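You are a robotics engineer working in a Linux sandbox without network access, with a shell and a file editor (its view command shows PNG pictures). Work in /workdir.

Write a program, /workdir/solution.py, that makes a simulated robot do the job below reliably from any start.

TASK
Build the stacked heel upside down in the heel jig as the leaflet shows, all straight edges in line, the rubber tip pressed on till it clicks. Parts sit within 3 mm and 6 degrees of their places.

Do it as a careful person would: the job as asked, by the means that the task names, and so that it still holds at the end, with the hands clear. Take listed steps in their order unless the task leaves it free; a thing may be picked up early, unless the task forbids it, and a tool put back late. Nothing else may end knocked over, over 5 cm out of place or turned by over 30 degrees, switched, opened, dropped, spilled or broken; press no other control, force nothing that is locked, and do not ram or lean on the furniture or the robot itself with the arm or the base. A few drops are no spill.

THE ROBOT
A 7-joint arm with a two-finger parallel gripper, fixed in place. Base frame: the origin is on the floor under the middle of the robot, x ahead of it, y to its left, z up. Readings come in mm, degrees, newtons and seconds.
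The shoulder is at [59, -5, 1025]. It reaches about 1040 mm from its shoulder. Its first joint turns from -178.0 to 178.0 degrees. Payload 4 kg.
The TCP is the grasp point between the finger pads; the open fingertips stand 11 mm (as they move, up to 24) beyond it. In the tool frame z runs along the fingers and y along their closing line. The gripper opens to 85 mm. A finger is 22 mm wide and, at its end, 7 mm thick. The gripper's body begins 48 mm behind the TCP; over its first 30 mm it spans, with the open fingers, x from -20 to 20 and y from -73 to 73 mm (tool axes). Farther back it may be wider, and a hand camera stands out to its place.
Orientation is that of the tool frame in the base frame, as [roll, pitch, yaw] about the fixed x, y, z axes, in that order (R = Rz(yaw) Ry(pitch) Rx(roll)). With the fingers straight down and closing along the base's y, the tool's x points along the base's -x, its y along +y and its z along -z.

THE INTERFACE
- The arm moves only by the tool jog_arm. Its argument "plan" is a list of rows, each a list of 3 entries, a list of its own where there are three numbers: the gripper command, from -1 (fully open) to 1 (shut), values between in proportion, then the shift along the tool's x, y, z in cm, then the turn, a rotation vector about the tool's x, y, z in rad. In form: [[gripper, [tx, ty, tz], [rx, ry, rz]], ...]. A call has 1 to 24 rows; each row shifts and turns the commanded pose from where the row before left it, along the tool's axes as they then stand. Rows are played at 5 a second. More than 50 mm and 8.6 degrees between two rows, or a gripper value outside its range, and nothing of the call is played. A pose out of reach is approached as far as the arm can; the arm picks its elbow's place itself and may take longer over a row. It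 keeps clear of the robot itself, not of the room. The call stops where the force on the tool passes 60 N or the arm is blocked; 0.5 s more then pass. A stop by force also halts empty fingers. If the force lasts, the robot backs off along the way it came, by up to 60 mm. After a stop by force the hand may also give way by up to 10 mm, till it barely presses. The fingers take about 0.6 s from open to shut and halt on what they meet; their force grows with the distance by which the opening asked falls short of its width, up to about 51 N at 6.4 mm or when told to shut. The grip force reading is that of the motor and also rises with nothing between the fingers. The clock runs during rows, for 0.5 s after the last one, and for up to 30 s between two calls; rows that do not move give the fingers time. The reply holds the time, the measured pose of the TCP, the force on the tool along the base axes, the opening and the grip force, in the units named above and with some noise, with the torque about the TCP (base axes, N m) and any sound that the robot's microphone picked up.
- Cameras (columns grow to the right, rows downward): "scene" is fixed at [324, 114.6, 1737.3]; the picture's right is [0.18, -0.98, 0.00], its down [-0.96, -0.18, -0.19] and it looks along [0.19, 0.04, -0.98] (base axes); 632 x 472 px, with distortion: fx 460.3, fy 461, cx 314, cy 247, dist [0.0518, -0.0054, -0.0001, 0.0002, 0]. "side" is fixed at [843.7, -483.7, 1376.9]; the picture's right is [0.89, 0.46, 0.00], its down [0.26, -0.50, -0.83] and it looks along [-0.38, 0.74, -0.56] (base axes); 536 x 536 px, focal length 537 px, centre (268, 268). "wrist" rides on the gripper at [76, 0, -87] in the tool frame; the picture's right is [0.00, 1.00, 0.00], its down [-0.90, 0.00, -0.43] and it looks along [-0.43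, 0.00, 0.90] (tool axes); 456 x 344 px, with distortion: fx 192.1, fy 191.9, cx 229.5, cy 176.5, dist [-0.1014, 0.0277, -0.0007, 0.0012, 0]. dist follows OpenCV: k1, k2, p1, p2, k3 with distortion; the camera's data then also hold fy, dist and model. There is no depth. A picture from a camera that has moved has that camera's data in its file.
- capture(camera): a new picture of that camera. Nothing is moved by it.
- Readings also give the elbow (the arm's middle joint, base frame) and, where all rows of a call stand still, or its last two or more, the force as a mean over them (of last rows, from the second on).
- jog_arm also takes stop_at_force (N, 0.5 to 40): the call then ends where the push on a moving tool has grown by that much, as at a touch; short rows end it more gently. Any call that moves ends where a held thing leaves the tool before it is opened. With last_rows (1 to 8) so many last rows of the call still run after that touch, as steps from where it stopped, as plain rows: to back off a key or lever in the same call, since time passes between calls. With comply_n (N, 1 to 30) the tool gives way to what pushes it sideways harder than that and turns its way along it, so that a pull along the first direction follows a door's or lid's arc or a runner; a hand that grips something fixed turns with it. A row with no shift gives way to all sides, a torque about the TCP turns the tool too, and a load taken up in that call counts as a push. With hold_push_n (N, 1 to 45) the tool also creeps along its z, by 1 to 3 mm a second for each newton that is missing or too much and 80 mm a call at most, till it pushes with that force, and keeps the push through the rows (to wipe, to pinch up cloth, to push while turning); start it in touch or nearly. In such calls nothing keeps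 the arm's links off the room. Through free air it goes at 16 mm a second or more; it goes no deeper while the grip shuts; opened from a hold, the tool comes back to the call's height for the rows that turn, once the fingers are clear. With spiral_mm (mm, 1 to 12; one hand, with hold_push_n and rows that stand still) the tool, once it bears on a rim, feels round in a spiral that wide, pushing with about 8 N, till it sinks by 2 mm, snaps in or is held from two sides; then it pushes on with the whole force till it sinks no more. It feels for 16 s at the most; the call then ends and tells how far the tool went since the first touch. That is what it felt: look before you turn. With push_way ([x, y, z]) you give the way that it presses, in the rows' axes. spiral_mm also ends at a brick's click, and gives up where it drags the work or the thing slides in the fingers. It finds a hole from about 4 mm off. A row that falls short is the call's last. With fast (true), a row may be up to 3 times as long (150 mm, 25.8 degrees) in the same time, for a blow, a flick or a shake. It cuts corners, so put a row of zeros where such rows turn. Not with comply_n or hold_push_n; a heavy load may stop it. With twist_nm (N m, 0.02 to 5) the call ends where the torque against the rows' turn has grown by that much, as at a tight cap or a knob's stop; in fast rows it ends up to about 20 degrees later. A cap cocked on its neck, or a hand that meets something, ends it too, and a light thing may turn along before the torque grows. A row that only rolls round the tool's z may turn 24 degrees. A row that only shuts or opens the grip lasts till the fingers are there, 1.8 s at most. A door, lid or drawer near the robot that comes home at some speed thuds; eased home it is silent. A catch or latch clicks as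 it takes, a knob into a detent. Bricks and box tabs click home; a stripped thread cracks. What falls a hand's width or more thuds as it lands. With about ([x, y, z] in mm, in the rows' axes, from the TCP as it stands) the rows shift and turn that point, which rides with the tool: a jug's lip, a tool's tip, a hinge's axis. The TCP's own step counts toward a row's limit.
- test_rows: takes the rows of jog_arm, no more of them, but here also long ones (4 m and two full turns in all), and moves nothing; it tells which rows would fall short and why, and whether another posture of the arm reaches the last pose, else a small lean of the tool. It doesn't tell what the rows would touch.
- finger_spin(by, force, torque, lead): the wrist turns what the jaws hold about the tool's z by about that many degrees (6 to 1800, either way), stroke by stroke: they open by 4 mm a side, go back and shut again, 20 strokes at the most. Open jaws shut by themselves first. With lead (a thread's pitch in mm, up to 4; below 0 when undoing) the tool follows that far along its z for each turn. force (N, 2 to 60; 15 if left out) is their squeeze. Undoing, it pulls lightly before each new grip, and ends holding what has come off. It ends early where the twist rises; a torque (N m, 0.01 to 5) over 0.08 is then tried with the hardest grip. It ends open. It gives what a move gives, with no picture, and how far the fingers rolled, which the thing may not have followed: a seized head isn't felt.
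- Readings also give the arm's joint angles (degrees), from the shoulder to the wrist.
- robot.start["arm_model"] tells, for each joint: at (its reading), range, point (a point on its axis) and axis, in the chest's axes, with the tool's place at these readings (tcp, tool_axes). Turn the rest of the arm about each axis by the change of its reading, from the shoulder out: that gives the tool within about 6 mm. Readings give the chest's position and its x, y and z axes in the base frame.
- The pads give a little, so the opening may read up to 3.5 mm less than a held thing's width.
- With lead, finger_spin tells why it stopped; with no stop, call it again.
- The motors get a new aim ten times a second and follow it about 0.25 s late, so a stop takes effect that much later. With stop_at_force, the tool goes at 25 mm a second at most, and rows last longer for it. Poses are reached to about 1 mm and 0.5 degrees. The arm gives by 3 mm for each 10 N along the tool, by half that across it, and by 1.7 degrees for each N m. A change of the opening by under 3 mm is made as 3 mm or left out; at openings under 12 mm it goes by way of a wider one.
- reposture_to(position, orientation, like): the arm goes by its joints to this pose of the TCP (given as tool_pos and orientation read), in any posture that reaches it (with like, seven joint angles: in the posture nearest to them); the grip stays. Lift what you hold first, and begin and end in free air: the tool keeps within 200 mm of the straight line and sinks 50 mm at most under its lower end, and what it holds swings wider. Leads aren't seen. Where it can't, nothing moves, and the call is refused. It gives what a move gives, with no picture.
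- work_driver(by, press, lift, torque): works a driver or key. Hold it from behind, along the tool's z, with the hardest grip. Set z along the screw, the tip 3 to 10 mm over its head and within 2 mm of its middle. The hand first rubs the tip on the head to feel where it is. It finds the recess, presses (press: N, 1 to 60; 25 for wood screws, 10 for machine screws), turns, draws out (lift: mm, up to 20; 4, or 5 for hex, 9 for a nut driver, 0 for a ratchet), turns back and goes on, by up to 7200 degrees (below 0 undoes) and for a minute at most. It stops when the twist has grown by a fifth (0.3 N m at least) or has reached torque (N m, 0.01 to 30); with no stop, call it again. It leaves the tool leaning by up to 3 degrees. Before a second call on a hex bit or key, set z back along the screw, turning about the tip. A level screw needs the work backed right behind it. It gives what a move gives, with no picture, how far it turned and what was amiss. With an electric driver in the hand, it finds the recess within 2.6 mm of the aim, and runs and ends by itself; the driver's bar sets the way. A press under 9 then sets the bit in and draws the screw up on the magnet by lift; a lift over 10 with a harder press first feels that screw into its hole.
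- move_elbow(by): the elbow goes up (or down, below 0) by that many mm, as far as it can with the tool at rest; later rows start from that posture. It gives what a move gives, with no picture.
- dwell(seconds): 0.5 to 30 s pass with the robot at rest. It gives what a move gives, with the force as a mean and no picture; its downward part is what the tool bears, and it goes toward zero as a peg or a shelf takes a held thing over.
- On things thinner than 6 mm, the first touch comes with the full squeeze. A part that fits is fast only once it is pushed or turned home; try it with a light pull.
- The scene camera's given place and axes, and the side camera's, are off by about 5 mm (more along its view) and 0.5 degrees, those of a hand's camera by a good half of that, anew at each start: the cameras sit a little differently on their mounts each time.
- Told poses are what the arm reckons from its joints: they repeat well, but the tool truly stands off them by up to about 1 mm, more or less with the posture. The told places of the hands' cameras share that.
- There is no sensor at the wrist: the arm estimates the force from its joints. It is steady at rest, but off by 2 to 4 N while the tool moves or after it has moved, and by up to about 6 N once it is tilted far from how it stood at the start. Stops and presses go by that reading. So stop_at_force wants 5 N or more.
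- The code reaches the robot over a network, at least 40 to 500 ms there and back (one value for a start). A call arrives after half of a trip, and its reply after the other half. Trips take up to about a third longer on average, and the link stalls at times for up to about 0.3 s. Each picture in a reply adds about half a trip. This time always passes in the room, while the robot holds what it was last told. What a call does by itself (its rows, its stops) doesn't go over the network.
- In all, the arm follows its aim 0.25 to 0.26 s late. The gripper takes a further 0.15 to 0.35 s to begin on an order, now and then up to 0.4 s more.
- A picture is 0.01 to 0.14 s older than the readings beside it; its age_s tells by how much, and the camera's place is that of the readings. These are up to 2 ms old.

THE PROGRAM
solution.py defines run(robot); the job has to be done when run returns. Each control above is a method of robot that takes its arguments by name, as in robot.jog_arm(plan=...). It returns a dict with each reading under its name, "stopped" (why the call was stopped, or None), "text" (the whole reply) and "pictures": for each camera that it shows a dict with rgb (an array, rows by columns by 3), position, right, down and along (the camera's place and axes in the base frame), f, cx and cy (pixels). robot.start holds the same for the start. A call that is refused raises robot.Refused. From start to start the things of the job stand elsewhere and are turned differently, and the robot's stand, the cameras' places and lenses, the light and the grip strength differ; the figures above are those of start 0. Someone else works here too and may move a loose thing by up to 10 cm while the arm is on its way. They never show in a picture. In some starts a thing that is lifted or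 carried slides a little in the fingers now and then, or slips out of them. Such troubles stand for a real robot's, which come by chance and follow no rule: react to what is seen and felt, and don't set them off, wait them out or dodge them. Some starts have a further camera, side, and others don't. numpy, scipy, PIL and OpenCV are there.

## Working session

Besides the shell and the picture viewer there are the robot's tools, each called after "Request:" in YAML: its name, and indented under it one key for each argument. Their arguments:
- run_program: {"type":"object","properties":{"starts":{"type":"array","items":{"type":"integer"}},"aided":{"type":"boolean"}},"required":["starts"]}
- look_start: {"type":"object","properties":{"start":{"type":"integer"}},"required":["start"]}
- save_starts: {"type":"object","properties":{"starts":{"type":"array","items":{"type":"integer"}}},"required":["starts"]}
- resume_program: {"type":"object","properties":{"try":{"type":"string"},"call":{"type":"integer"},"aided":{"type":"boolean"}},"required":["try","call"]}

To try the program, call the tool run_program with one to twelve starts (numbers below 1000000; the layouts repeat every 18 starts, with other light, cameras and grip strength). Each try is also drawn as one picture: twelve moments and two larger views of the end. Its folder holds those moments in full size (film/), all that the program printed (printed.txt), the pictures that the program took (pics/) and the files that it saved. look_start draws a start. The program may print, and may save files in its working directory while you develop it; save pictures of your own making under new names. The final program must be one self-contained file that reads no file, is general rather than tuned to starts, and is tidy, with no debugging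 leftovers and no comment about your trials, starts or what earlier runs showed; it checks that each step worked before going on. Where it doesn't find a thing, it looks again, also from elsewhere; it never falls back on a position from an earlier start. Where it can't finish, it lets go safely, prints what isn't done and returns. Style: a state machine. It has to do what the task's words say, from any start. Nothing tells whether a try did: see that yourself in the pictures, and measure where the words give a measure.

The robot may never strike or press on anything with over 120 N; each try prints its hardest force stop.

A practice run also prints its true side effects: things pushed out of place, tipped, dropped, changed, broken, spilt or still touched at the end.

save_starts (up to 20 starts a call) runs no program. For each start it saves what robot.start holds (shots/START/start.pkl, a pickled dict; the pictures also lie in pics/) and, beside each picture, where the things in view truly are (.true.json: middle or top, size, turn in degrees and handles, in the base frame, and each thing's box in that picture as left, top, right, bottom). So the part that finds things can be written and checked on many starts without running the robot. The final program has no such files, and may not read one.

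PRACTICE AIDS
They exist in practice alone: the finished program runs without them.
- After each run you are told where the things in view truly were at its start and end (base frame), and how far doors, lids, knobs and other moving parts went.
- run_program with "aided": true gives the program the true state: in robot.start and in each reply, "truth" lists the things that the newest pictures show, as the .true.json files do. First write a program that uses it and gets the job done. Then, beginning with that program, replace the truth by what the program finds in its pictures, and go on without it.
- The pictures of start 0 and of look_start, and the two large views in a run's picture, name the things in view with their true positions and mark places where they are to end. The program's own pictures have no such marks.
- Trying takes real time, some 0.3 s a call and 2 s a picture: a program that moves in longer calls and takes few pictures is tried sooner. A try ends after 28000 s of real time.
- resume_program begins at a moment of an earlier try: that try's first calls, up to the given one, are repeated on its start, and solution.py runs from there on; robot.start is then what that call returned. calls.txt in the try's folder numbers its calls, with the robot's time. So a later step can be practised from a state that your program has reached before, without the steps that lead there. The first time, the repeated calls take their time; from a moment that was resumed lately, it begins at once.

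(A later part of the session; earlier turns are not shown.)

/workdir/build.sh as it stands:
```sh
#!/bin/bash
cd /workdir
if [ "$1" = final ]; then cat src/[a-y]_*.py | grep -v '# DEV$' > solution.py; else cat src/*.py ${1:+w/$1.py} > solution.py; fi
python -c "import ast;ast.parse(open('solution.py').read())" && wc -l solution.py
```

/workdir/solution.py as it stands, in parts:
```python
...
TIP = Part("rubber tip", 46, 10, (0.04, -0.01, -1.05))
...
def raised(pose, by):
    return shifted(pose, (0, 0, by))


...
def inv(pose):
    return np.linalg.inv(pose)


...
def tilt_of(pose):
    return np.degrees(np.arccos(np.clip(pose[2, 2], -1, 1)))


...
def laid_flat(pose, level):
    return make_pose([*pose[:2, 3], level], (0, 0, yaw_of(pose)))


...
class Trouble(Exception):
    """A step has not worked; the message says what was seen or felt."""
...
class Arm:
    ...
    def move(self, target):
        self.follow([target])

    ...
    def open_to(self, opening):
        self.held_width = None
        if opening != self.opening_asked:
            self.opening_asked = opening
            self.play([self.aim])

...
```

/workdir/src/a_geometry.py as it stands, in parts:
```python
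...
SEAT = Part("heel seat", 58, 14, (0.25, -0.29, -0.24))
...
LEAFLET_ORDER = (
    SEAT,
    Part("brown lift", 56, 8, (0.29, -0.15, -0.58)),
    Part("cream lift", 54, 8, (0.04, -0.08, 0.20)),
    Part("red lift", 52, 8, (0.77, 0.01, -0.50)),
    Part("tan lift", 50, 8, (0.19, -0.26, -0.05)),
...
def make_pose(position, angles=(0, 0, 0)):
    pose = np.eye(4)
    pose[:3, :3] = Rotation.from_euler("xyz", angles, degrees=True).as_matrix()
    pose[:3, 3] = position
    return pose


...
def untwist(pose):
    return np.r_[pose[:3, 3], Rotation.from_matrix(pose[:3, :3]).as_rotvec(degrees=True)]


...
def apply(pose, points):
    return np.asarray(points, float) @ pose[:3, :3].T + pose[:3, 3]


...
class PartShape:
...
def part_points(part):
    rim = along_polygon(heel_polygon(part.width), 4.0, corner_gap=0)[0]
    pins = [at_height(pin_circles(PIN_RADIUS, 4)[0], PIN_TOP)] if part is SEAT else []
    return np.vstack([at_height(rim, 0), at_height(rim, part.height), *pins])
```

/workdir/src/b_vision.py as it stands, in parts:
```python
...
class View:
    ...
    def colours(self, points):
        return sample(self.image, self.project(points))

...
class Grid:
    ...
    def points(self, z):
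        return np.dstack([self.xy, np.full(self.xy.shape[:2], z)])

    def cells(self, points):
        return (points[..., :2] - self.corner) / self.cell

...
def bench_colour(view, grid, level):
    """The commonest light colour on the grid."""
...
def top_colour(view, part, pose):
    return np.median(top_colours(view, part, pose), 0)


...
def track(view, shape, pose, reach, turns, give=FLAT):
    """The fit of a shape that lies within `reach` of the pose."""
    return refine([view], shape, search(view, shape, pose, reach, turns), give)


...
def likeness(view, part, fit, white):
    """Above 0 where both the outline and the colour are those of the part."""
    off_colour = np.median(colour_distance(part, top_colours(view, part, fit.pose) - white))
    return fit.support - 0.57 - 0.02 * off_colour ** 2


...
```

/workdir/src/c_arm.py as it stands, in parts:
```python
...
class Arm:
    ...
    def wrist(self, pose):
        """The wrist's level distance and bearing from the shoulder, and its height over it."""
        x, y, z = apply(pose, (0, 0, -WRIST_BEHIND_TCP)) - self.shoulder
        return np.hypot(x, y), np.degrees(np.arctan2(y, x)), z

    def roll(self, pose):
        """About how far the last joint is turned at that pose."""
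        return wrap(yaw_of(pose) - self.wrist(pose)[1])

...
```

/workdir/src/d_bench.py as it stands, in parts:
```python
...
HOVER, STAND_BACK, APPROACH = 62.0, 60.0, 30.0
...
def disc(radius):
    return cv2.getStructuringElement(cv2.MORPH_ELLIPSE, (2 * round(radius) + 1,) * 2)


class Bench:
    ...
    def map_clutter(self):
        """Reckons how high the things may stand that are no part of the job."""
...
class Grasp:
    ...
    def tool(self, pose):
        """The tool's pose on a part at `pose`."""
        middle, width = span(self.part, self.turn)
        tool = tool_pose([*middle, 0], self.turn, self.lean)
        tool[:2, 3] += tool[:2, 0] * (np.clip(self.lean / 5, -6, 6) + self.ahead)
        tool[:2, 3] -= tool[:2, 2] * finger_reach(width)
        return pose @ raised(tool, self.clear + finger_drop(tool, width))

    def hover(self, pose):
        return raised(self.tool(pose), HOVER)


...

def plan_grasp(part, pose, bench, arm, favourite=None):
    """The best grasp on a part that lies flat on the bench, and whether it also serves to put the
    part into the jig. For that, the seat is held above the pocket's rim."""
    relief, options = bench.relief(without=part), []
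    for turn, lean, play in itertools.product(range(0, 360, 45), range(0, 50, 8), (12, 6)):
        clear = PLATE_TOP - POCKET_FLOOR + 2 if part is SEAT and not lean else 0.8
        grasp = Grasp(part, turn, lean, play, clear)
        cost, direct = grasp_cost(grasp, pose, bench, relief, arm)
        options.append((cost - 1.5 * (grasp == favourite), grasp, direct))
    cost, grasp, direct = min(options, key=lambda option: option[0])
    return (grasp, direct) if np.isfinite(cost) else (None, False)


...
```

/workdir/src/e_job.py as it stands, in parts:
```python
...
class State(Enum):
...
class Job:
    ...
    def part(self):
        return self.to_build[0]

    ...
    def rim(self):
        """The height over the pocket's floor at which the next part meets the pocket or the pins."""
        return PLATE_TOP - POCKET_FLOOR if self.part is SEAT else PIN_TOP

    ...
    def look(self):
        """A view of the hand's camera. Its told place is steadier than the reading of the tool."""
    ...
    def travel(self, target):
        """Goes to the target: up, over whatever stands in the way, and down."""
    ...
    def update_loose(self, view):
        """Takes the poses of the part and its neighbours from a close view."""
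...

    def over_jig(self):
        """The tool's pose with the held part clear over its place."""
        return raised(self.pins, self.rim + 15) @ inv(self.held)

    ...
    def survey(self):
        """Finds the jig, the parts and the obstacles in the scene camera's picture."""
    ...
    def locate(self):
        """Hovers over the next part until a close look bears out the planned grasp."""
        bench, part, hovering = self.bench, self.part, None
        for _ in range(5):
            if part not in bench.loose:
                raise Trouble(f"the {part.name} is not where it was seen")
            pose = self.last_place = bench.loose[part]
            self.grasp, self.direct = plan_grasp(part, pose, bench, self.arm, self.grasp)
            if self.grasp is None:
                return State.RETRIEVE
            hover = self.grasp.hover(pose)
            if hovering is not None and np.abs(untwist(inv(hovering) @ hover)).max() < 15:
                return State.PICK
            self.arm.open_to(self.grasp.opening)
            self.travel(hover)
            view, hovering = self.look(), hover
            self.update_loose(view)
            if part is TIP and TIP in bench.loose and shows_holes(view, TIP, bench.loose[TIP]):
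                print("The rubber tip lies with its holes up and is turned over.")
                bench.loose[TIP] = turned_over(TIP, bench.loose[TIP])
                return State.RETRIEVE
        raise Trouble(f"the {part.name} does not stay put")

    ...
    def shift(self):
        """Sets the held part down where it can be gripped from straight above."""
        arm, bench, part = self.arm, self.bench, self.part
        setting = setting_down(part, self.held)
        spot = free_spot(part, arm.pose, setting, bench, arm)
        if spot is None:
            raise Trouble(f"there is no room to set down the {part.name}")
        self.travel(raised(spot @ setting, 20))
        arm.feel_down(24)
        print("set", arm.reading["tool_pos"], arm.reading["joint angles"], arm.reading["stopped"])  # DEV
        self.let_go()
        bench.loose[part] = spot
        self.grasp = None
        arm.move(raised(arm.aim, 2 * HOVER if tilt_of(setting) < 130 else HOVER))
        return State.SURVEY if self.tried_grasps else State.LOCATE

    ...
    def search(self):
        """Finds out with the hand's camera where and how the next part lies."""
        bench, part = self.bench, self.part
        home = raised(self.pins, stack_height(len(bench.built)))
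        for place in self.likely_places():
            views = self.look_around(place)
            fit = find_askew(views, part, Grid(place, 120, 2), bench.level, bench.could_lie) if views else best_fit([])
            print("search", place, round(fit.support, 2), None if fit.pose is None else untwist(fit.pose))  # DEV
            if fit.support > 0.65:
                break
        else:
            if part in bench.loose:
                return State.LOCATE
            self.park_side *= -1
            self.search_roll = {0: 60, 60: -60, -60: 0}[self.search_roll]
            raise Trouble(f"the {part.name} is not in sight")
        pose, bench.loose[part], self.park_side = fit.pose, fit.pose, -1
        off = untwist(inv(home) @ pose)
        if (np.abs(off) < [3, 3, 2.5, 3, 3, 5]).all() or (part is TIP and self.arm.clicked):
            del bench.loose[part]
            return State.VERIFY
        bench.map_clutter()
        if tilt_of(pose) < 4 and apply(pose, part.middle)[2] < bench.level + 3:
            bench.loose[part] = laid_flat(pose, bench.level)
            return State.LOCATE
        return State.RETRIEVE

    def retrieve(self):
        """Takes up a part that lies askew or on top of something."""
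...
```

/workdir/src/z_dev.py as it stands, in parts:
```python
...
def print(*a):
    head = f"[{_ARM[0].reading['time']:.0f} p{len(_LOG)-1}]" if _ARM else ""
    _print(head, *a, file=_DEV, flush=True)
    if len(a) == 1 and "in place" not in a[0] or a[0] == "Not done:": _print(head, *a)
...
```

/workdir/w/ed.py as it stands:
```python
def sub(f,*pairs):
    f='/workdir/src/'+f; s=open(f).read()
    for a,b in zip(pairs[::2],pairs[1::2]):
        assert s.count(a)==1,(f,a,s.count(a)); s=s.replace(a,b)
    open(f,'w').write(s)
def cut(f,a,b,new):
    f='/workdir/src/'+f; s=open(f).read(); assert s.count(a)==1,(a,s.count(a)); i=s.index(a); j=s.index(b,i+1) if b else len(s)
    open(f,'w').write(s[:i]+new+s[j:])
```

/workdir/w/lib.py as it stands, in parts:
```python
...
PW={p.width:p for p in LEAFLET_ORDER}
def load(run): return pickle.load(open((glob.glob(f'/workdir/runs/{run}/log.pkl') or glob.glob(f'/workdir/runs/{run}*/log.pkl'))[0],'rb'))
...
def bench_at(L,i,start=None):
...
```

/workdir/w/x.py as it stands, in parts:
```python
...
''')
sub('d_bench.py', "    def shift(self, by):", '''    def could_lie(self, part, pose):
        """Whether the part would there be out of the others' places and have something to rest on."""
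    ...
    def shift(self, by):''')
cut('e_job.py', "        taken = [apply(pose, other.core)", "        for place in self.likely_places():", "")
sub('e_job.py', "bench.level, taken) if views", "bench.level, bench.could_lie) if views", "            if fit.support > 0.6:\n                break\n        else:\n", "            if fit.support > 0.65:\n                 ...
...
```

View /workdir/w/a.png

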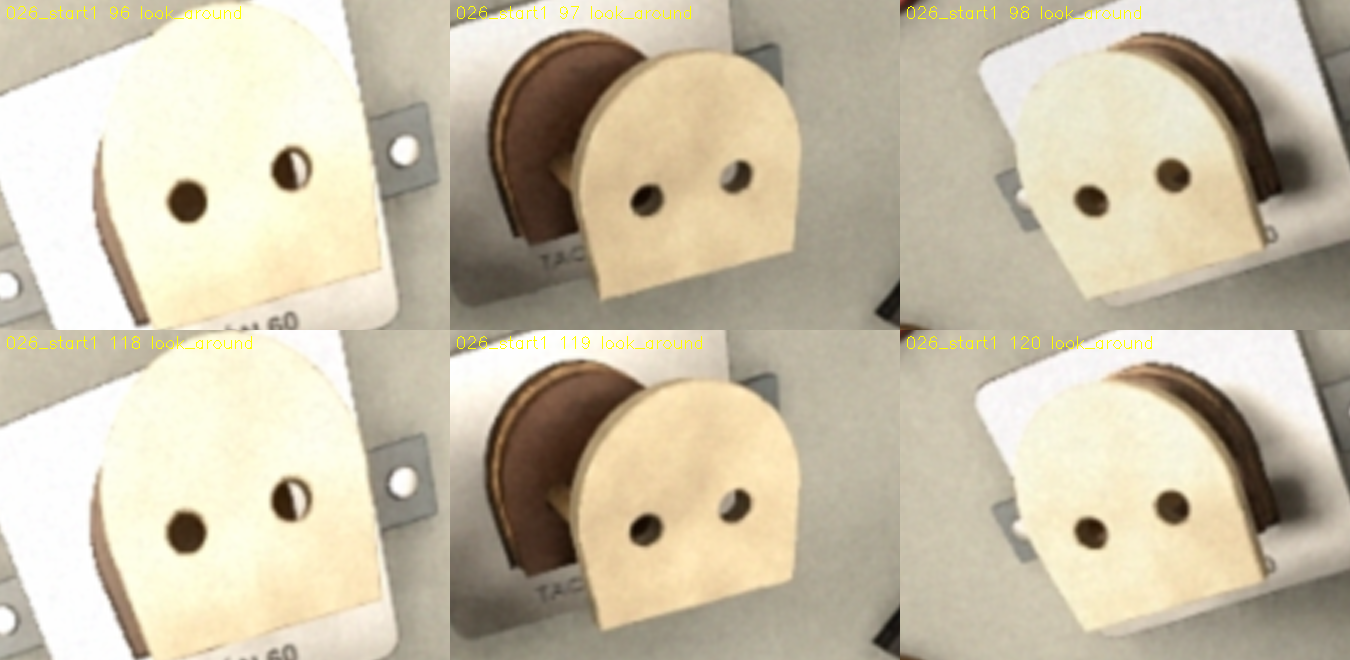

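```bash
cd /workdir && cat > w/t14.py <<'EOF'
exec(open('w/lib.py').read())
L=load('026_start6'); part=LEAFLET_ORDER[1]; g=None
for i in range(72,78):
    b,arm=bench_at(L,i,6); b.built=[SEAT]; b.loose.pop(SEAT,None)
    b.loose={PW[w]:q for w,q in L[min(i+1,77)]['loose'].items() if w<58}; b.map_clutter()
    g,d=plan_grasp(part,b.loose[part],b,arm,g); print(i,L[i]['tag'],L[i]['state']['tool_pos'],L[i]['state']['orientation'],untwist(b.loose[part]),(g.turn,g.lean,g.play,d), arm.wrist(g.hover(b.loose[part])),arm.roll(g.tool(b.loose[part])))
EOF
python w/t14.py | sed 's/np.float64//g' | cut -c1-260
```

```text
72 verify [467.2, 211.4, 847.4] [-179.8, 0.1, 45.3] [ 740.44  153.56  739.14   -0.     -0.   -172.6 ] (45, 0, 12, np.True_) ((693.6779531521872), (12.67342632808418), (103.97128905332283)) -140.2756539217458
73 locate [736.8, 152.1, 819.4] [-179.7, 0.0, -127.5] [ 743.96  153.77  739.14   -0.     -0.   -172.33] (180, 8, 12, False) ((656.8134784070141), (12.587332949181683), (104.55358591646905)) -4.920191867416577
74 locate [743.9, 148.4, 822.6] [179.9, -8.1, 7.6] [ 743.1   153.73  739.14   -0.     -0.   -172.23] (45, 0, 12, np.True_) ((696.3223713988338), (12.636587291188421), (103.97128905332283)) -139.86611806542433
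75 locate [739.6, 151.7, 818.9] [179.7, 0.0, -127.0] [ 743.92  153.89  739.14   -0.     -0.   -172.43] (180, 8, 12, False) ((656.7933810930223), (12.605254733162662), (104.55358591646905)) -5.039179496356809
76 locate [743.5, 149.1, 822.6] [-179.9, -8.3, 7.4] [ 743.02  153.82  739.14   -0.     -0.   -172.38] (45, 0, 12, np.True_) ((696.2550429649616), (12.646563629799033), (103.97128905332283)) -140.023305912123
77 locate [739.3, 151.9, 818.9] [-180.0, 0.1, -127.4] [ 743.02  153.82  739.14   -0.     -0.   -172.38] (45, 0, 12, np.True_) ((696.2550429649616), (12.646563629799033), (103.97128905332283)) -140.023305912123
```

```bash
cd /workdir && cat > w/e1.py <<'EOF'
exec(open('w/ed.py').read())
sub('d_bench.py','''def plan_grasp(part, pose, bench, arm, favourite=None):
    """The best grasp on a part that lies flat on the bench, and whether it also serves to put the
    part into the jig. For that, the seat is held above the pocket's rim."""
''','''def plan_grasp(part, pose, bench, arm, earlier=()):
    """The best grasp on a part that lies flat on the bench, and whether it also serves to put the
    part into the jig. For that, the seat is held above the pocket's rim. Of the grasps planned
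    earlier, the last is preferred and the others are avoided."""
''','''        options.append((cost - 1.5 * (grasp == favourite), grasp, direct))
''','''        cost += -1.5 if grasp in earlier[-1:] else 20 * (grasp in earlier)
        options.append((cost, grasp, direct))
''')
cut('e_job.py','''        bench, part, hovering = self.bench, self.part, None''','''            if part is TIP and TIP in bench.loose and''','''        bench, part, grasps, hovering = self.bench, self.part, [], None
        for _ in range(6):
            if part not in bench.loose:
                raise Trouble(f"the {part.name} is not where it was seen")
            pose = self.last_place = bench.loose[part]
            self.grasp, self.direct = plan_grasp(part, pose, bench, self.arm, grasps)
            if self.grasp is None:
                return State.RETRIEVE if grasps else State.SEARCH
            grasps.append(self.grasp)
            hover = self.grasp.hover(pose)
            if hovering is not None and np.abs(untwist(inv(hovering) @ hover)).max() < 15:
                return State.PICK
            self.arm.open_to(self.grasp.opening)
            self.travel(hover)
            view, hovering = self.look(), hover
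            self.update_loose(view)
''')
sub('e_job.py','''            if part in bench.loose:
                return State.LOCATE
            self.park_side *= -1
''','''            if self.can_grip():
                return State.LOCATE
            bench.loose.pop(part, None)
            self.park_side *= -1
''','''            bench.loose[part] = laid_flat(pose, bench.level)
            return State.LOCATE
        return State.RETRIEVE
''','''            bench.loose[part] = laid_flat(pose, bench.level)
            if self.can_grip():
                return State.LOCATE
        return State.RETRIEVE
''','''    def over_jig(self):''','''    def can_grip(self):
        """Whether there is a grasp on the next part, if it lies flat where it was last seen."""
        pose = self.bench.loose.get(self.part)
        return (pose is not None and tilt_of(pose) < 1
                and plan_grasp(self.part, pose, self.bench, self.arm)[0] is not None)

    def over_jig(self):''','''        self.grasp = None
        arm.move(raised(arm.aim, 2 * HOVER''','''        arm.move(raised(arm.aim, 2 * HOVER''')
EOF
python w/e1.py; ./build.sh final; awk 'length>100' solution.py | wc -l; awk 'length>100 {print FILENAME": "FNR": "length}' solution.py | head -50 | tr '\n' ' '; python -m pyflakes solution.py 2>&1 | head
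```

```text
1824 solution.py
21
solution.py: 233: 105 solution.py: 448: 101 solution.py: 607: 108 solution.py: 646: 103 solution.py: 669: 103 solution.py: 718: 102 solution.py: 879: 101 solution.py: 900: 103 solution.py: 1043: 109 solution.py: 1071: 102 solution.py: 1160: 105 solution.py: 1196: 125 solution.py: 1231: 101 solution.py: 1239: 102 solution.py: 1332: 101 solution.py: 1412: 109 solution.py: 1413: 104 solution.py: 1452: 105 solution.py: 1711: 109 solution.py: 1737: 119 solution.py: 1764: 103 
python3.13: No module named pyflakes
```

```bash
cd /workdir && ./build.sh
```

```text
1909 solution.py
```

Request:
run_program:
  starts: [60,61,62,63,64,65,66,67,68,69,70,71]
  aided: true

```text
start 60: the program ran to its end; ended at 457 s after 315 calls; force stops 0; side effects: none; picture: runs/027_start60/film.png
truly, at the start (base frame, mm): heel seat middle [426.0, 173.0, 769.0], turned 125.0 degrees; heel lift middle [744.0, 149.0, 744.0], turned -172.0 degrees; heel lift middle [527.0, 361.0, 744.0], turned -160.0 degrees; heel lift middle [585.0, 133.0, 744.0], turned -29.0 degrees; heel lift middle [288.0, 396.0, 744.0], turned 168.0 degrees; heel lift middle [413.0, 416.0, 744.0], turned 6.0 degrees; rubber heel tip middle [619.0, 272.0, 745.0], turned 134.0 degrees; leaflet middle [674.0, 444.0, 873.0], turned -45.0 degrees; letter s type middle [247.0, 488.0, 752.0], turned -40.0 degrees; letter t type middle [205.0, 446.0, 752.0], turned -35.0 degrees; letter r type middle [290.0, 530.0, 752.0], turned 131.0 degrees
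truly, at the end (base frame, mm): heel seat middle [514.0, 260.0, 781.0], turned -45.0 degrees; heel lift middle [514.0, 259.0, 770.0], turned -45.0 degrees; heel lift middle [513.0, 259.0, 778.0], turned -45.0 degrees; heel lift middle [512.0, 258.0, 786.0], turned -45.0 degrees; heel lift middle [511.0, 257.0, 794.0], turned -45.0 degrees; heel lift middle [510.0, 256.0, 802.0], turned -43.0 degrees; rubber heel tip middle [510.0, 256.0, 812.0], turned -45.0 degrees
[346 p46] LOCATE: the rubber tip is not where it was seen.
[450 p58] The rubber tip is pressed on.
[457 p58] The heel is built.

start 61: the program ran to its end; ended at 446 s after 281 calls; force stops 0; side effects: none; picture: runs/027_start61/film.png
truly, at the start (base frame, mm): heel seat middle [586.0, 308.0, 769.0], turned -4.0 degrees; heel lift middle [460.0, 292.0, 744.0], turned -52.0 degrees; heel lift middle [445.0, 154.0, 744.0], turned -42.0 degrees; heel lift middle [723.0, 9.0, 744.0], turned -30.0 degrees; heel lift middle [426.0, 457.0, 744.0], turned 126.0 degrees; heel lift middle [595.0, -27.0, 744.0], turned 160.0 degrees; rubber heel tip middle [621.0, 91.0, 745.0], turned -15.0 degrees
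truly, at the end (base frame, mm): heel seat middle [550.0, 224.0, 781.0], turned -45.0 degrees; heel lift middle [549.0, 223.0, 770.0], turned -45.0 degrees; heel lift middle [549.0, 223.0, 778.0], turned -45.0 degrees; heel lift middle [548.0, 222.0, 786.0], turned -45.0 degrees; heel lift middle [548.0, 221.0, 794.0], turned -45.0 degrees; heel lift middle [546.0, 221.0, 802.0], turned -45.0 degrees; rubber heel tip middle [546.0, 219.0, 813.0], turned -45.0 degrees
[438 p51] The rubber tip is pressed on.
[446 p51] The heel is built.

start 62: the program ran to its end; ended at 503 s after 315 calls; force stops 0; side effects: none; picture: runs/027_start62/film.png
truly, at the start (base frame, mm): heel seat middle [411.0, 305.0, 769.0], turned 8.0 degrees; heel lift middle [627.0, 343.0, 744.0], turned -149.0 degrees; heel lift middle [463.0, 496.0, 744.0], turned -134.0 degrees; heel lift middle [715.0, 215.0, 744.0], turned 118.0 degrees; heel lift middle [348.0, 239.0, 744.0], turned -41.0 degrees; heel lift middle [552.0, 91.0, 744.0], turned -126.0 degrees; rubber heel tip middle [676.0, 35.0, 745.0], turned -139.0 degrees; letter t type middle [276.0, 446.0, 752.0], turned -35.0 degrees; letter s type middle [318.0, 488.0, 752.0], turned -40.0 degrees; letter r type middle [361.0, 530.0, 752.0], turned 131.0 degrees; leaflet middle [749.0, 444.0, 873.0], turned -45.0 degrees; letter a type middle [233.0, 488.0, 752.0], turned 135.0 degrees; letter u type middle [276.0, 530.0, 752.0], turned -130.0 degrees
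truly, at the end (base frame, mm): heel seat middle [585.0, 260.0, 781.0], turned -45.0 degrees; heel lift middle [584.0, 259.0, 770.0], turned -45.0 degrees; heel lift middle [584.0, 259.0, 778.0], turned -45.0 degrees; heel lift middle [583.0, 258.0, 786.0], turned -45.0 degrees; heel lift middle [582.0, 257.0, 794.0], turned -45.0 degrees; heel lift middle [581.0, 257.0, 802.0], turned -43.0 degrees; rubber heel tip middle [581.0, 256.0, 812.0], turned -45.0 degrees
[135 p16] PLACE: the part slipped out of the fingers.
[495 p58] The rubber tip is pressed on.
[503 p58] The heel is built.

start 63: the program ran to its end; ended at 422 s after 324 calls; force stops 0; side effects: none; picture: runs/027_start63/film.png
truly, at the start (base frame, mm): heel seat middle [155.0, 442.0, 769.0], turned -145.0 degrees; heel lift middle [174.0, 326.0, 744.0], turned 85.0 degrees; heel lift middle [472.0, 415.0, 744.0], turned -41.0 degrees; heel lift middle [293.0, 131.0, 744.0], turned -129.0 degrees; heel lift middle [410.0, 140.0, 744.0], turned -115.0 degrees; heel lift middle [681.0, 148.0, 744.0], turned 7.0 degrees; rubber heel tip middle [526.0, 231.0, 745.0], turned -26.0 degrees; letter t type middle [99.0, 481.0, 752.0], turned -35.0 degrees; letter s type middle [141.0, 523.0, 752.0], turned -40.0 degrees; letter r type middle [184.0, 566.0, 752.0], turned 131.0 degrees; letter a type middle [57.0, 523.0, 752.0], turned 135.0 degrees; letter u type middle [99.0, 566.0, 752.0], turned -130.0 degrees; letter e type middle [141.0, 608.0, 752.0], turned 45.0 degrees; thumb nut middle [198.0, 636.0, 747.0], turned -135.0 degrees
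truly, at the end (base frame, mm): heel seat middle [408.0, 295.0, 781.0], turned -45.0 degrees; heel lift middle [408.0, 294.0, 770.0], turned -45.0 degrees; heel lift middle [407.0, 294.0, 778.0], turned -45.0 degrees; heel lift middle [406.0, 293.0, 786.0], turned -45.0 degrees; heel lift middle [405.0, 292.0, 794.0], turned -45.0 degrees; heel lift middle [404.0, 291.0, 802.0], turned -45.0 degrees; rubber heel tip middle [404.0, 291.0, 812.0], turned -45.0 degrees
[415 p58] The rubber tip is pressed on.
[422 p58] The heel is built.

start 64: the program ran to its end; ended at 639 s after 354 calls; force stops 0; side effects: none; picture: runs/027_start64/film.png
truly, at the start (base frame, mm): heel seat middle [346.0, 353.0, 769.0], turned 142.0 degrees; heel lift middle [544.0, 501.0, 744.0], turned -102.0 degrees; heel lift middle [592.0, 428.0, 744.0], turned -37.0 degrees; heel lift middle [675.0, 374.0, 744.0], turned 27.0 degrees; heel lift middle [245.0, 477.0, 744.0], turned 47.0 degrees; heel lift middle [559.0, 201.0, 744.0], turned -133.0 degrees; rubber heel tip middle [778.0, 178.0, 745.0], turned 172.0 degrees; leaflet middle [713.0, 567.0, 873.0], turned -48.0 degrees
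truly, at the end (base frame, mm): heel seat middle [550.0, 366.0, 781.0], turned -45.0 degrees; heel lift middle [549.0, 365.0, 770.0], turned -44.0 degrees; heel lift middle [548.0, 365.0, 778.0], turned -45.0 degrees; heel lift middle [548.0, 364.0, 786.0], turned -45.0 degrees; heel lift middle [547.0, 362.0, 794.0], turned -45.0 degrees; heel lift middle [546.0, 363.0, 802.0], turned -45.0 degrees; rubber heel tip middle [545.0, 362.0, 812.0], turned -45.0 degrees
[97 p10] PLACE: the part slipped out of the fingers.
[629 p63] The rubber tip is pressed on.
[638 p63] The heel is built.

start 65: the program ran to its end; ended at 469 s after 346 calls; force stops 0; side effects: none; picture: runs/027_start65/film.png
truly, at the start (base frame, mm): heel seat middle [453.0, 496.0, 769.0], turned -35.0 degrees; heel lift middle [560.0, 55.0, 744.0], turned -98.0 degrees; heel lift middle [357.0, 240.0, 744.0], turned 7.0 degrees; heel lift middle [871.0, 10.0, 744.0], turned -59.0 degrees; heel lift middle [678.0, 233.0, 744.0], turned 105.0 degrees; heel lift middle [484.0, 336.0, 744.0], turned -159.0 degrees; rubber heel tip middle [674.0, -100.0, 745.0], turned -145.0 degrees; letter t type middle [240.0, 410.0, 752.0], turned -35.0 degrees; letter s type middle [283.0, 453.0, 752.0], turned -40.0 degrees; letter r type middle [325.0, 495.0, 752.0], turned 131.0 degrees; letter a type middle [198.0, 453.0, 752.0], turned 135.0 degrees; letter u type middle [240.0, 495.0, 752.0], turned -130.0 degrees; letter e type middle [283.0, 537.0, 752.0], turned 45.0 degrees; thumb nut middle [339.0, 566.0, 747.0], turned -135.0 degrees
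truly, at the end (base frame, mm): heel seat middle [550.0, 224.0, 781.0], turned -45.0 degrees; heel lift middle [549.0, 224.0, 770.0], turned -45.0 degrees; heel lift middle [548.0, 224.0, 778.0], turned -45.0 degrees; heel lift middle [548.0, 223.0, 786.0], turned -45.0 degrees; heel lift middle [547.0, 222.0, 794.0], turned -46.0 degrees; heel lift middle [546.0, 221.0, 802.0], turned -46.0 degrees; rubber heel tip middle [545.0, 220.0, 812.0], turned -45.0 degrees
[373 p52] PLACE: the part slipped out of the fingers.
[462 p63] The rubber tip is pressed on.
[469 p63] The heel is built.

start 66: the program ran to its end; ended at 439 s after 305 calls; force stops 0; side effects: none; picture: runs/027_start66/film.png
truly, at the start (base frame, mm): heel seat middle [594.0, 144.0, 769.0], turned 170.0 degrees; heel lift middle [505.0, 102.0, 744.0], turned -60.0 degrees; heel lift middle [466.0, 405.0, 744.0], turned 62.0 degrees; heel lift middle [449.0, 200.0, 744.0], turned -131.0 degrees; heel lift middle [288.0, 333.0, 744.0], turned 96.0 degrees; heel lift middle [785.0, 243.0, 744.0], turned -10.0 degrees; rubber heel tip middle [699.0, 6.0, 745.0], turned 156.0 degrees
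truly, at the end (base frame, mm): heel seat middle [514.0, 260.0, 781.0], turned -45.0 degrees; heel lift middle [514.0, 259.0, 770.0], turned -45.0 degrees; heel lift middle [513.0, 259.0, 778.0], turned -45.0 degrees; heel lift middle [513.0, 258.0, 786.0], turned -45.0 degrees; heel lift middle [511.0, 257.0, 794.0], turned -47.0 degrees; heel lift middle [511.0, 256.0, 802.0], turned -43.0 degrees; rubber heel tip middle [510.0, 255.0, 812.0], turned -45.0 degrees
[431 p54] The rubber tip is pressed on.
[439 p54] The heel is built.

start 67: the program ran to its end; ended at 511 s after 334 calls; force stops 0; side effects: none; picture: runs/027_start67/film.png
truly, at the start (base frame, mm): heel seat middle [768.0, 280.0, 769.0], turned -139.0 degrees; heel lift middle [634.0, 62.0, 744.0], turned -156.0 degrees; heel lift middle [431.0, 310.0, 744.0], turned -88.0 degrees; heel lift middle [911.0, 154.0, 744.0], turned 103.0 degrees; heel lift middle [571.0, 445.0, 744.0], turned -4.0 degrees; heel lift middle [583.0, 154.0, 744.0], turned -64.0 degrees; rubber heel tip middle [512.0, 234.0, 745.0], turned 140.0 degrees
truly, at the end (base frame, mm): heel seat middle [656.0, 260.0, 781.0], turned -45.0 degrees; heel lift middle [655.0, 259.0, 770.0], turned -45.0 degrees; heel lift middle [655.0, 258.0, 778.0], turned -44.0 degrees; heel lift middle [654.0, 258.0, 786.0], turned -45.0 degrees; heel lift middle [653.0, 257.0, 794.0], turned -45.0 degrees; heel lift middle [652.0, 257.0, 802.0], turned -45.0 degrees; rubber heel tip middle [651.0, 255.0, 812.0], turned -45.0 degrees
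[502 p58] The rubber tip is pressed on.
[511 p58] The heel is built.

start 68: the program ran to its end; ended at 371 s after 281 calls; force stops 0; side effects: none; picture: runs/027_start68/film.png
truly, at the start (base frame, mm): heel seat middle [400.0, 365.0, 769.0], turned 103.0 degrees; heel lift middle [610.0, 101.0, 744.0], turned -79.0 degrees; heel lift middle [578.0, 323.0, 744.0], turned 179.0 degrees; heel lift middle [418.0, 191.0, 744.0], turned -44.0 degrees; heel lift middle [323.0, 289.0, 744.0], turned 45.0 degrees; heel lift middle [647.0, 224.0, 744.0], turned 81.0 degrees; rubber heel tip middle [510.0, 24.0, 745.0], turned 129.0 degrees; letter t type middle [205.0, 446.0, 752.0], turned -35.0 degrees; letter s type middle [247.0, 488.0, 752.0], turned -40.0 degrees; letter r type middle [290.0, 530.0, 752.0], turned 131.0 degrees; leaflet middle [667.0, 481.0, 873.0], turned -39.0 degrees; letter a type middle [163.0, 488.0, 752.0], turned 135.0 degrees; letter u type middle [205.0, 530.0, 752.0], turned -130.0 degrees; letter e type middle [247.0, 573.0, 752.0], turned 45.0 degrees; thumb nut middle [304.0, 601.0, 747.0], turned -135.0 degrees
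truly, at the end (base frame, mm): heel seat middle [514.0, 260.0, 781.0], turned -45.0 degrees; heel lift middle [514.0, 259.0, 770.0], turned -45.0 degrees; heel lift middle [512.0, 259.0, 778.0], turned -45.0 degrees; heel lift middle [512.0, 258.0, 786.0], turned -45.0 degrees; heel lift middle [511.0, 258.0, 794.0], turned -45.0 degrees; heel lift middle [510.0, 257.0, 802.0], turned -45.0 degrees; rubber heel tip middle [510.0, 256.0, 812.0], turned -45.0 degrees
[364 p51] The rubber tip is pressed on.
[371 p51] The heel is built.

start 69: the program ran to its end; ended at 402 s after 303 calls; force stops 0; side effects: none; picture: runs/027_start69/film.png
truly, at the start (base frame, mm): heel seat middle [465.0, 214.0, 769.0], turned 139.0 degrees; heel lift middle [714.0, 182.0, 744.0], turned 0.0 degrees; heel lift middle [350.0, 264.0, 744.0], turned 135.0 degrees; heel lift middle [704.0, -60.0, 744.0], turned -122.0 degrees; heel lift middle [436.0, 371.0, 744.0], turned -28.0 degrees; heel lift middle [521.0, 161.0, 744.0], turned -56.0 degrees; rubber heel tip middle [570.0, 39.0, 745.0], turned 160.0 degrees; letter t type middle [276.0, 446.0, 752.0], turned -35.0 degrees; letter s type middle [318.0, 488.0, 752.0], turned -40.0 degrees; letter a type middle [233.0, 488.0, 752.0], turned 135.0 degrees; letter r type middle [361.0, 530.0, 752.0], turned 131.0 degrees; letter u type middle [276.0, 530.0, 752.0], turned -130.0 degrees; letter e type middle [318.0, 573.0, 752.0], turned 45.0 degrees; thumb nut middle [375.0, 601.0, 747.0], turned -135.0 degrees
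truly, at the end (base frame, mm): heel seat middle [585.0, 259.0, 781.0], turned -45.0 degrees; heel lift middle [585.0, 259.0, 770.0], turned -45.0 degrees; heel lift middle [584.0, 258.0, 778.0], turned -45.0 degrees; heel lift middle [583.0, 258.0, 786.0], turned -45.0 degrees; heel lift middle [582.0, 257.0, 794.0], turned -45.0 degrees; heel lift middle [581.0, 256.0, 802.0], turned -45.0 degrees; rubber heel tip middle [581.0, 255.0, 812.0], turned -45.0 degrees
[395 p53] The rubber tip is pressed on.
[402 p53] The heel is built.

start 70: the program crashed; ended at 160 s after 105 calls; force stops 0; side effects: none; picture: runs/027_start70/film.png
truly, at the start (base frame, mm): heel seat middle [405.0, 592.0, 769.0], turned -88.0 degrees; heel lift middle [670.0, 106.0, 744.0], turned -135.0 degrees; heel lift middle [473.0, 402.0, 744.0], turned 132.0 degrees; heel lift middle [601.0, 202.0, 744.0], turned -129.0 degrees; heel lift middle [353.0, 243.0, 744.0], turned 48.0 degrees; heel lift middle [561.0, 72.0, 744.0], turned -137.0 degrees; rubber heel tip middle [636.0, 19.0, 745.0], turned -7.0 degrees; letter t type middle [170.0, 481.0, 752.0], turned -35.0 degrees; letter s type middle [212.0, 523.0, 752.0], turned -40.0 degrees; letter r type middle [254.0, 566.0, 752.0], turned 131.0 degrees; leaflet middle [680.0, 477.0, 873.0], turned -45.0 degrees; letter a type middle [127.0, 523.0, 752.0], turned 135.0 degrees; letter u type middle [170.0, 566.0, 752.0], turned -130.0 degrees
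truly, at the end (base frame, mm): heel seat middle [479.0, 295.0, 781.0], turned -45.0 degrees; heel lift middle [478.0, 295.0, 770.0], turned -45.0 degrees; heel lift middle [473.0, 402.0, 744.0], turned 132.0 degrees; heel lift middle [601.0, 202.0, 744.0], turned -129.0 degrees; heel lift middle [353.0, 243.0, 744.0], turned 48.0 degrees; heel lift middle [561.0, 72.0, 744.0], turned -137.0 degrees; rubber heel tip middle [636.0, 19.0, 745.0], turned -7.0 degrees; leaflet middle [680.0, 477.0, 873.0], turned -45.0 degrees; letter r type middle [254.0, 566.0, 752.0], turned 131.0 degrees; thumb nut middle [269.0, 636.0, 747.0], turned -135.0 degrees; letter s type middle [212.0, 523.0, 752.0], turned -40.0 degrees; letter e type middle [212.0, 608.0, 752.0], turned 45.0 degrees; letter t type middle [170.0, 481.0, 752.0], turned -35.0 degrees; letter u type middle [170.0, 566.0, 752.0], turned -130.0 degrees; thread cone middle [870.0, 516.0, 796.0], turned -135.0 degrees; letter a type middle [127.0, 523.0, 752.0], turned 135.0 degrees
<module>
  File "solution.py", line 1907, in run
    _run(robot)
    ~~~~^^^^^^^
  File "solution.py", line 1844, in run
    state = getattr(job, state.name.lower())()
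  File "solution.py", line 1757, in search
    fit = find_askew(views, part, Grid(place, 120, 2), bench.level, bench.could_lie) if views else best_fit([])
          ~~~~~~~~~~^^^^^^^^^^^^^^^^^^^^^^^^^^^^^^^^^^^^^^^^^^^^^^^^^^^^^^^^^^^^^^^^
  File "solution.py", line 692, in find_askew
    colour, best = ColourFit(views, part, grid, level), (0.0, Fit(None, 0.0))
                   ~~~~~~~~~^^^^^^^^^^^^^^^^^^^^^^^^^^
  File "solution.py", line 644, in __init__
    self.maps = [colour_chances(view, part, bench_colour(view, grid, level)) for view in views]
                                            ~~~~~~~~~~~~^^^^^^^^^^^^^^^^^^^
  File "solution.py", line 401, in bench_colour
    light = colours[colours[:, 2] > np.percentile(colours[:, 2], 90) - 0.7]
                                    ~~~~~~~~~~~~~^^^^^^^^^^^^^^^^^^^
    return _quantile_unchecked(
        a, q, axis, out, overwrite_input, method, keepdims, weights)
    return _ureduce(a,
                    func=_quantile_ureduce_func,
    ...<5 lines>...
                    overwrite_input=overwrite_input,
                    method=method)
    r = func(a, **kwargs)
    result = _quantile(arr,
                       quantiles=q,
    ...<2 lines>...
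                       out=out,
                       weights=wgt)
    slices_having_nans = np.isnan(arr[-1, ...])
                                  ~~~^^^^^^^^^
IndexError: index -1 is out of bounds for axis 0 with size 0

start 71: the program ran to its end; ended at 686 s after 442 calls; force stops 0; side effects: none; picture: runs/027_start71/film.png
truly, at the start (base frame, mm): heel seat middle [431.0, 329.0, 769.0], turned -39.0 degrees; heel lift middle [750.0, 31.0, 744.0], turned -106.0 degrees; heel lift middle [310.0, 434.0, 744.0], turned 7.0 degrees; heel lift middle [759.0, 257.0, 744.0], turned -72.0 degrees; heel lift middle [494.0, 261.0, 744.0], turned -180.0 degrees; heel lift middle [647.0, 315.0, 744.0], turned -172.0 degrees; rubber heel tip middle [594.0, 156.0, 745.0], turned -169.0 degrees; leaflet middle [651.0, 562.0, 873.0], turned -52.0 degrees
truly, at the end (base frame, mm): heel seat middle [550.0, 366.0, 781.0], turned -45.0 degrees; heel lift middle [549.0, 366.0, 770.0], turned -45.0 degrees; heel lift middle [548.0, 364.0, 778.0], turned -45.0 degrees; heel lift middle [547.0, 364.0, 786.0], turned -45.0 degrees; heel lift middle [547.0, 363.0, 794.0], turned -45.0 degrees; heel lift middle [546.0, 363.0, 802.0], turned -45.0 degrees; rubber heel tip middle [546.0, 362.0, 813.0], turned -45.0 degrees
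[537 p65] PLACE: the part no longer lies in the fingers as it was gripped.
[677 p79] The rubber tip is pressed on.
[686 p79] The heel is built.
```

```bash
cd /workdir && tail -4 runs/027_start70/dev.txt | cut -c1-200; grep -B8 -A3 "no longer lies" runs/027_start71/dev.txt | cut -c1-150;  grep -B2 -A3 "not where" runs/027_start60/dev.txt | cut -c1-150; cat > w/t14.py <<'EOF'
exec(open('w/lib.py').read())
L=load('027_start70'); b,arm=bench_at(L,1,16); b.loose={}; b.built=[]; b.survey(b.scene,LEAFLET_ORDER); v=b.scene; white=bench_colour(v,b.grid,740)
print({p.name:q[:2,3] for p,q in b.loose.items()}); print({w:q[:2,3] for w,q in L[-1]['loose'].items()})
p=LEAFLET_ORDER[2]
for q in (b.loose.get(p),L[-1]['loose'].get(54),make_pose((473,402,740),(0,0,132))@make_pose(-p.middle)):
    if q is not None:
        f=track(v,PartShape(p),q,5,(-3,0,3)); print(f.pose[:2,3],f.support,likeness(v,p,f,white),top_colour(v,p,f.pose)-white)
sc=np.uint8(np.clip(b.scene.colours(b.grid.points(740)),0,255))[...,::-1].copy()
sc[cv2.morphologyEx(b.top,cv2.MORPH_GRADIENT,disc(1))>0]=(0,255,0)
for w,q in L[2]['loose'].items():
    for c in b.grid.cells(apply(q,part_points(PW[w]))).astype(int): sc[min(c[1],640),min(c[0],640)]=(255,0,255)
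cv2.imwrite('w/a.png',cv2.resize(sc,None,fx=1.5,fy=1.5))
EOF
python w/t14.py
```

```text
[145 p18] down [ 0.43 -0.03 13.97  0.33  0.01 -0.09] home 14 [-3.6, -1.8, 4.3]
[151 p19] top [ 0.15  0.84 -0.1 ] 0.97 [ 0.24 -0.11 -0.57] 0.8 brown lift
[151 p19] pins [-0.2   1.53 -0.17] 0.85 [-0.18  0.99 -0.17]
[151 p19] The brown lift is in place.
[523 p62] down [ 0.39  2.29 53.14  0.29 -0.61 -0.24] home 46 [2.1, 0.4, 1.3]
[525 p62] down [ 0.96  2.96 52.84  0.19 -0.6  -0.04] home 46 [-0.4, -1.7, 15.1]
[529 p63] held [ 2.42  1.12  1.94 -0.01 -1.69 -1.38] 0.56
[529 p63] top [-0.63  0.55  0.61] 0.81 [ 0.22 -0.27 -0.27] 1.0 tan lift
[529 p63] pins [-0.49  1.45 -0.15] 0.67 [-0.03  1.31 -0.18]
[534 p64] held [ 2.52  0.68  1.9  -0.01 -1.91 -1.35] 0.53
[534 p64] line [ 0.11 -1.35 -0.13  0.06 -0.22 -0.22]
[537 p65] held [ 2.66  0.83  1.62 -0.01 -2.34 -1.2 ] 0.46
[537 p65] PLACE: the part no longer lies in the fingers as it was gripped.
[546 p65] set [452.5, 272.5, 762.1] [20.7, 46.8, -20.4, 98.6, 21.1, 39.0, 83.0] stopped in row 9: the force on the tool changed by as much as was aske
[558 p66] grasp 90 0 12 True
[565 p66] ground True 0.26
[340 p45] pins [-0.07  1.23 -0.07] 0.89 [-0.1   0.69 -0.07]
[340 p45] The blue lift is in place.
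[346 p46] LOCATE: the rubber tip is not where it was seen.
[368 p50] search [618.53 271.64 739.46] 0.99 [618.82 273.26 739.46   0.     0.   134.29]
[379 p51] holes 1.02 17
[380 p51] grasp 90 0 12 True
{'heel seat': array([392.31, 593.97]), 'brown lift': array([661.86, 111.69]), 'cream lift': array([784.7 , 708.57]), 'red lift': array([594.13, 205.74]), 'tan lift': array([349.49, 242.85]), 'blue lift': array([556.12,  74.41]), 'rubber tip': array([631.37,  20.86])}
{54: array([789.49, 706.34]), 52: array([598.93, 203.51]), 50: array([354.28, 240.62]), 48: array([560.91,  72.18]), 46: array([635.45,  19.4 ])}
[784.62 708.72] 0.8316610925306573 0.17043574605576411 [ 0.02 -0.01 -0.17]
[784.83 709.26] 0.8238573021181714 0.1622980259000896 [ 0.02 -0.01 -0.18]
[470.78 406.84] 0.8097447795823666 0.11779137834301759 [-0.03  0.02  0.14]
```

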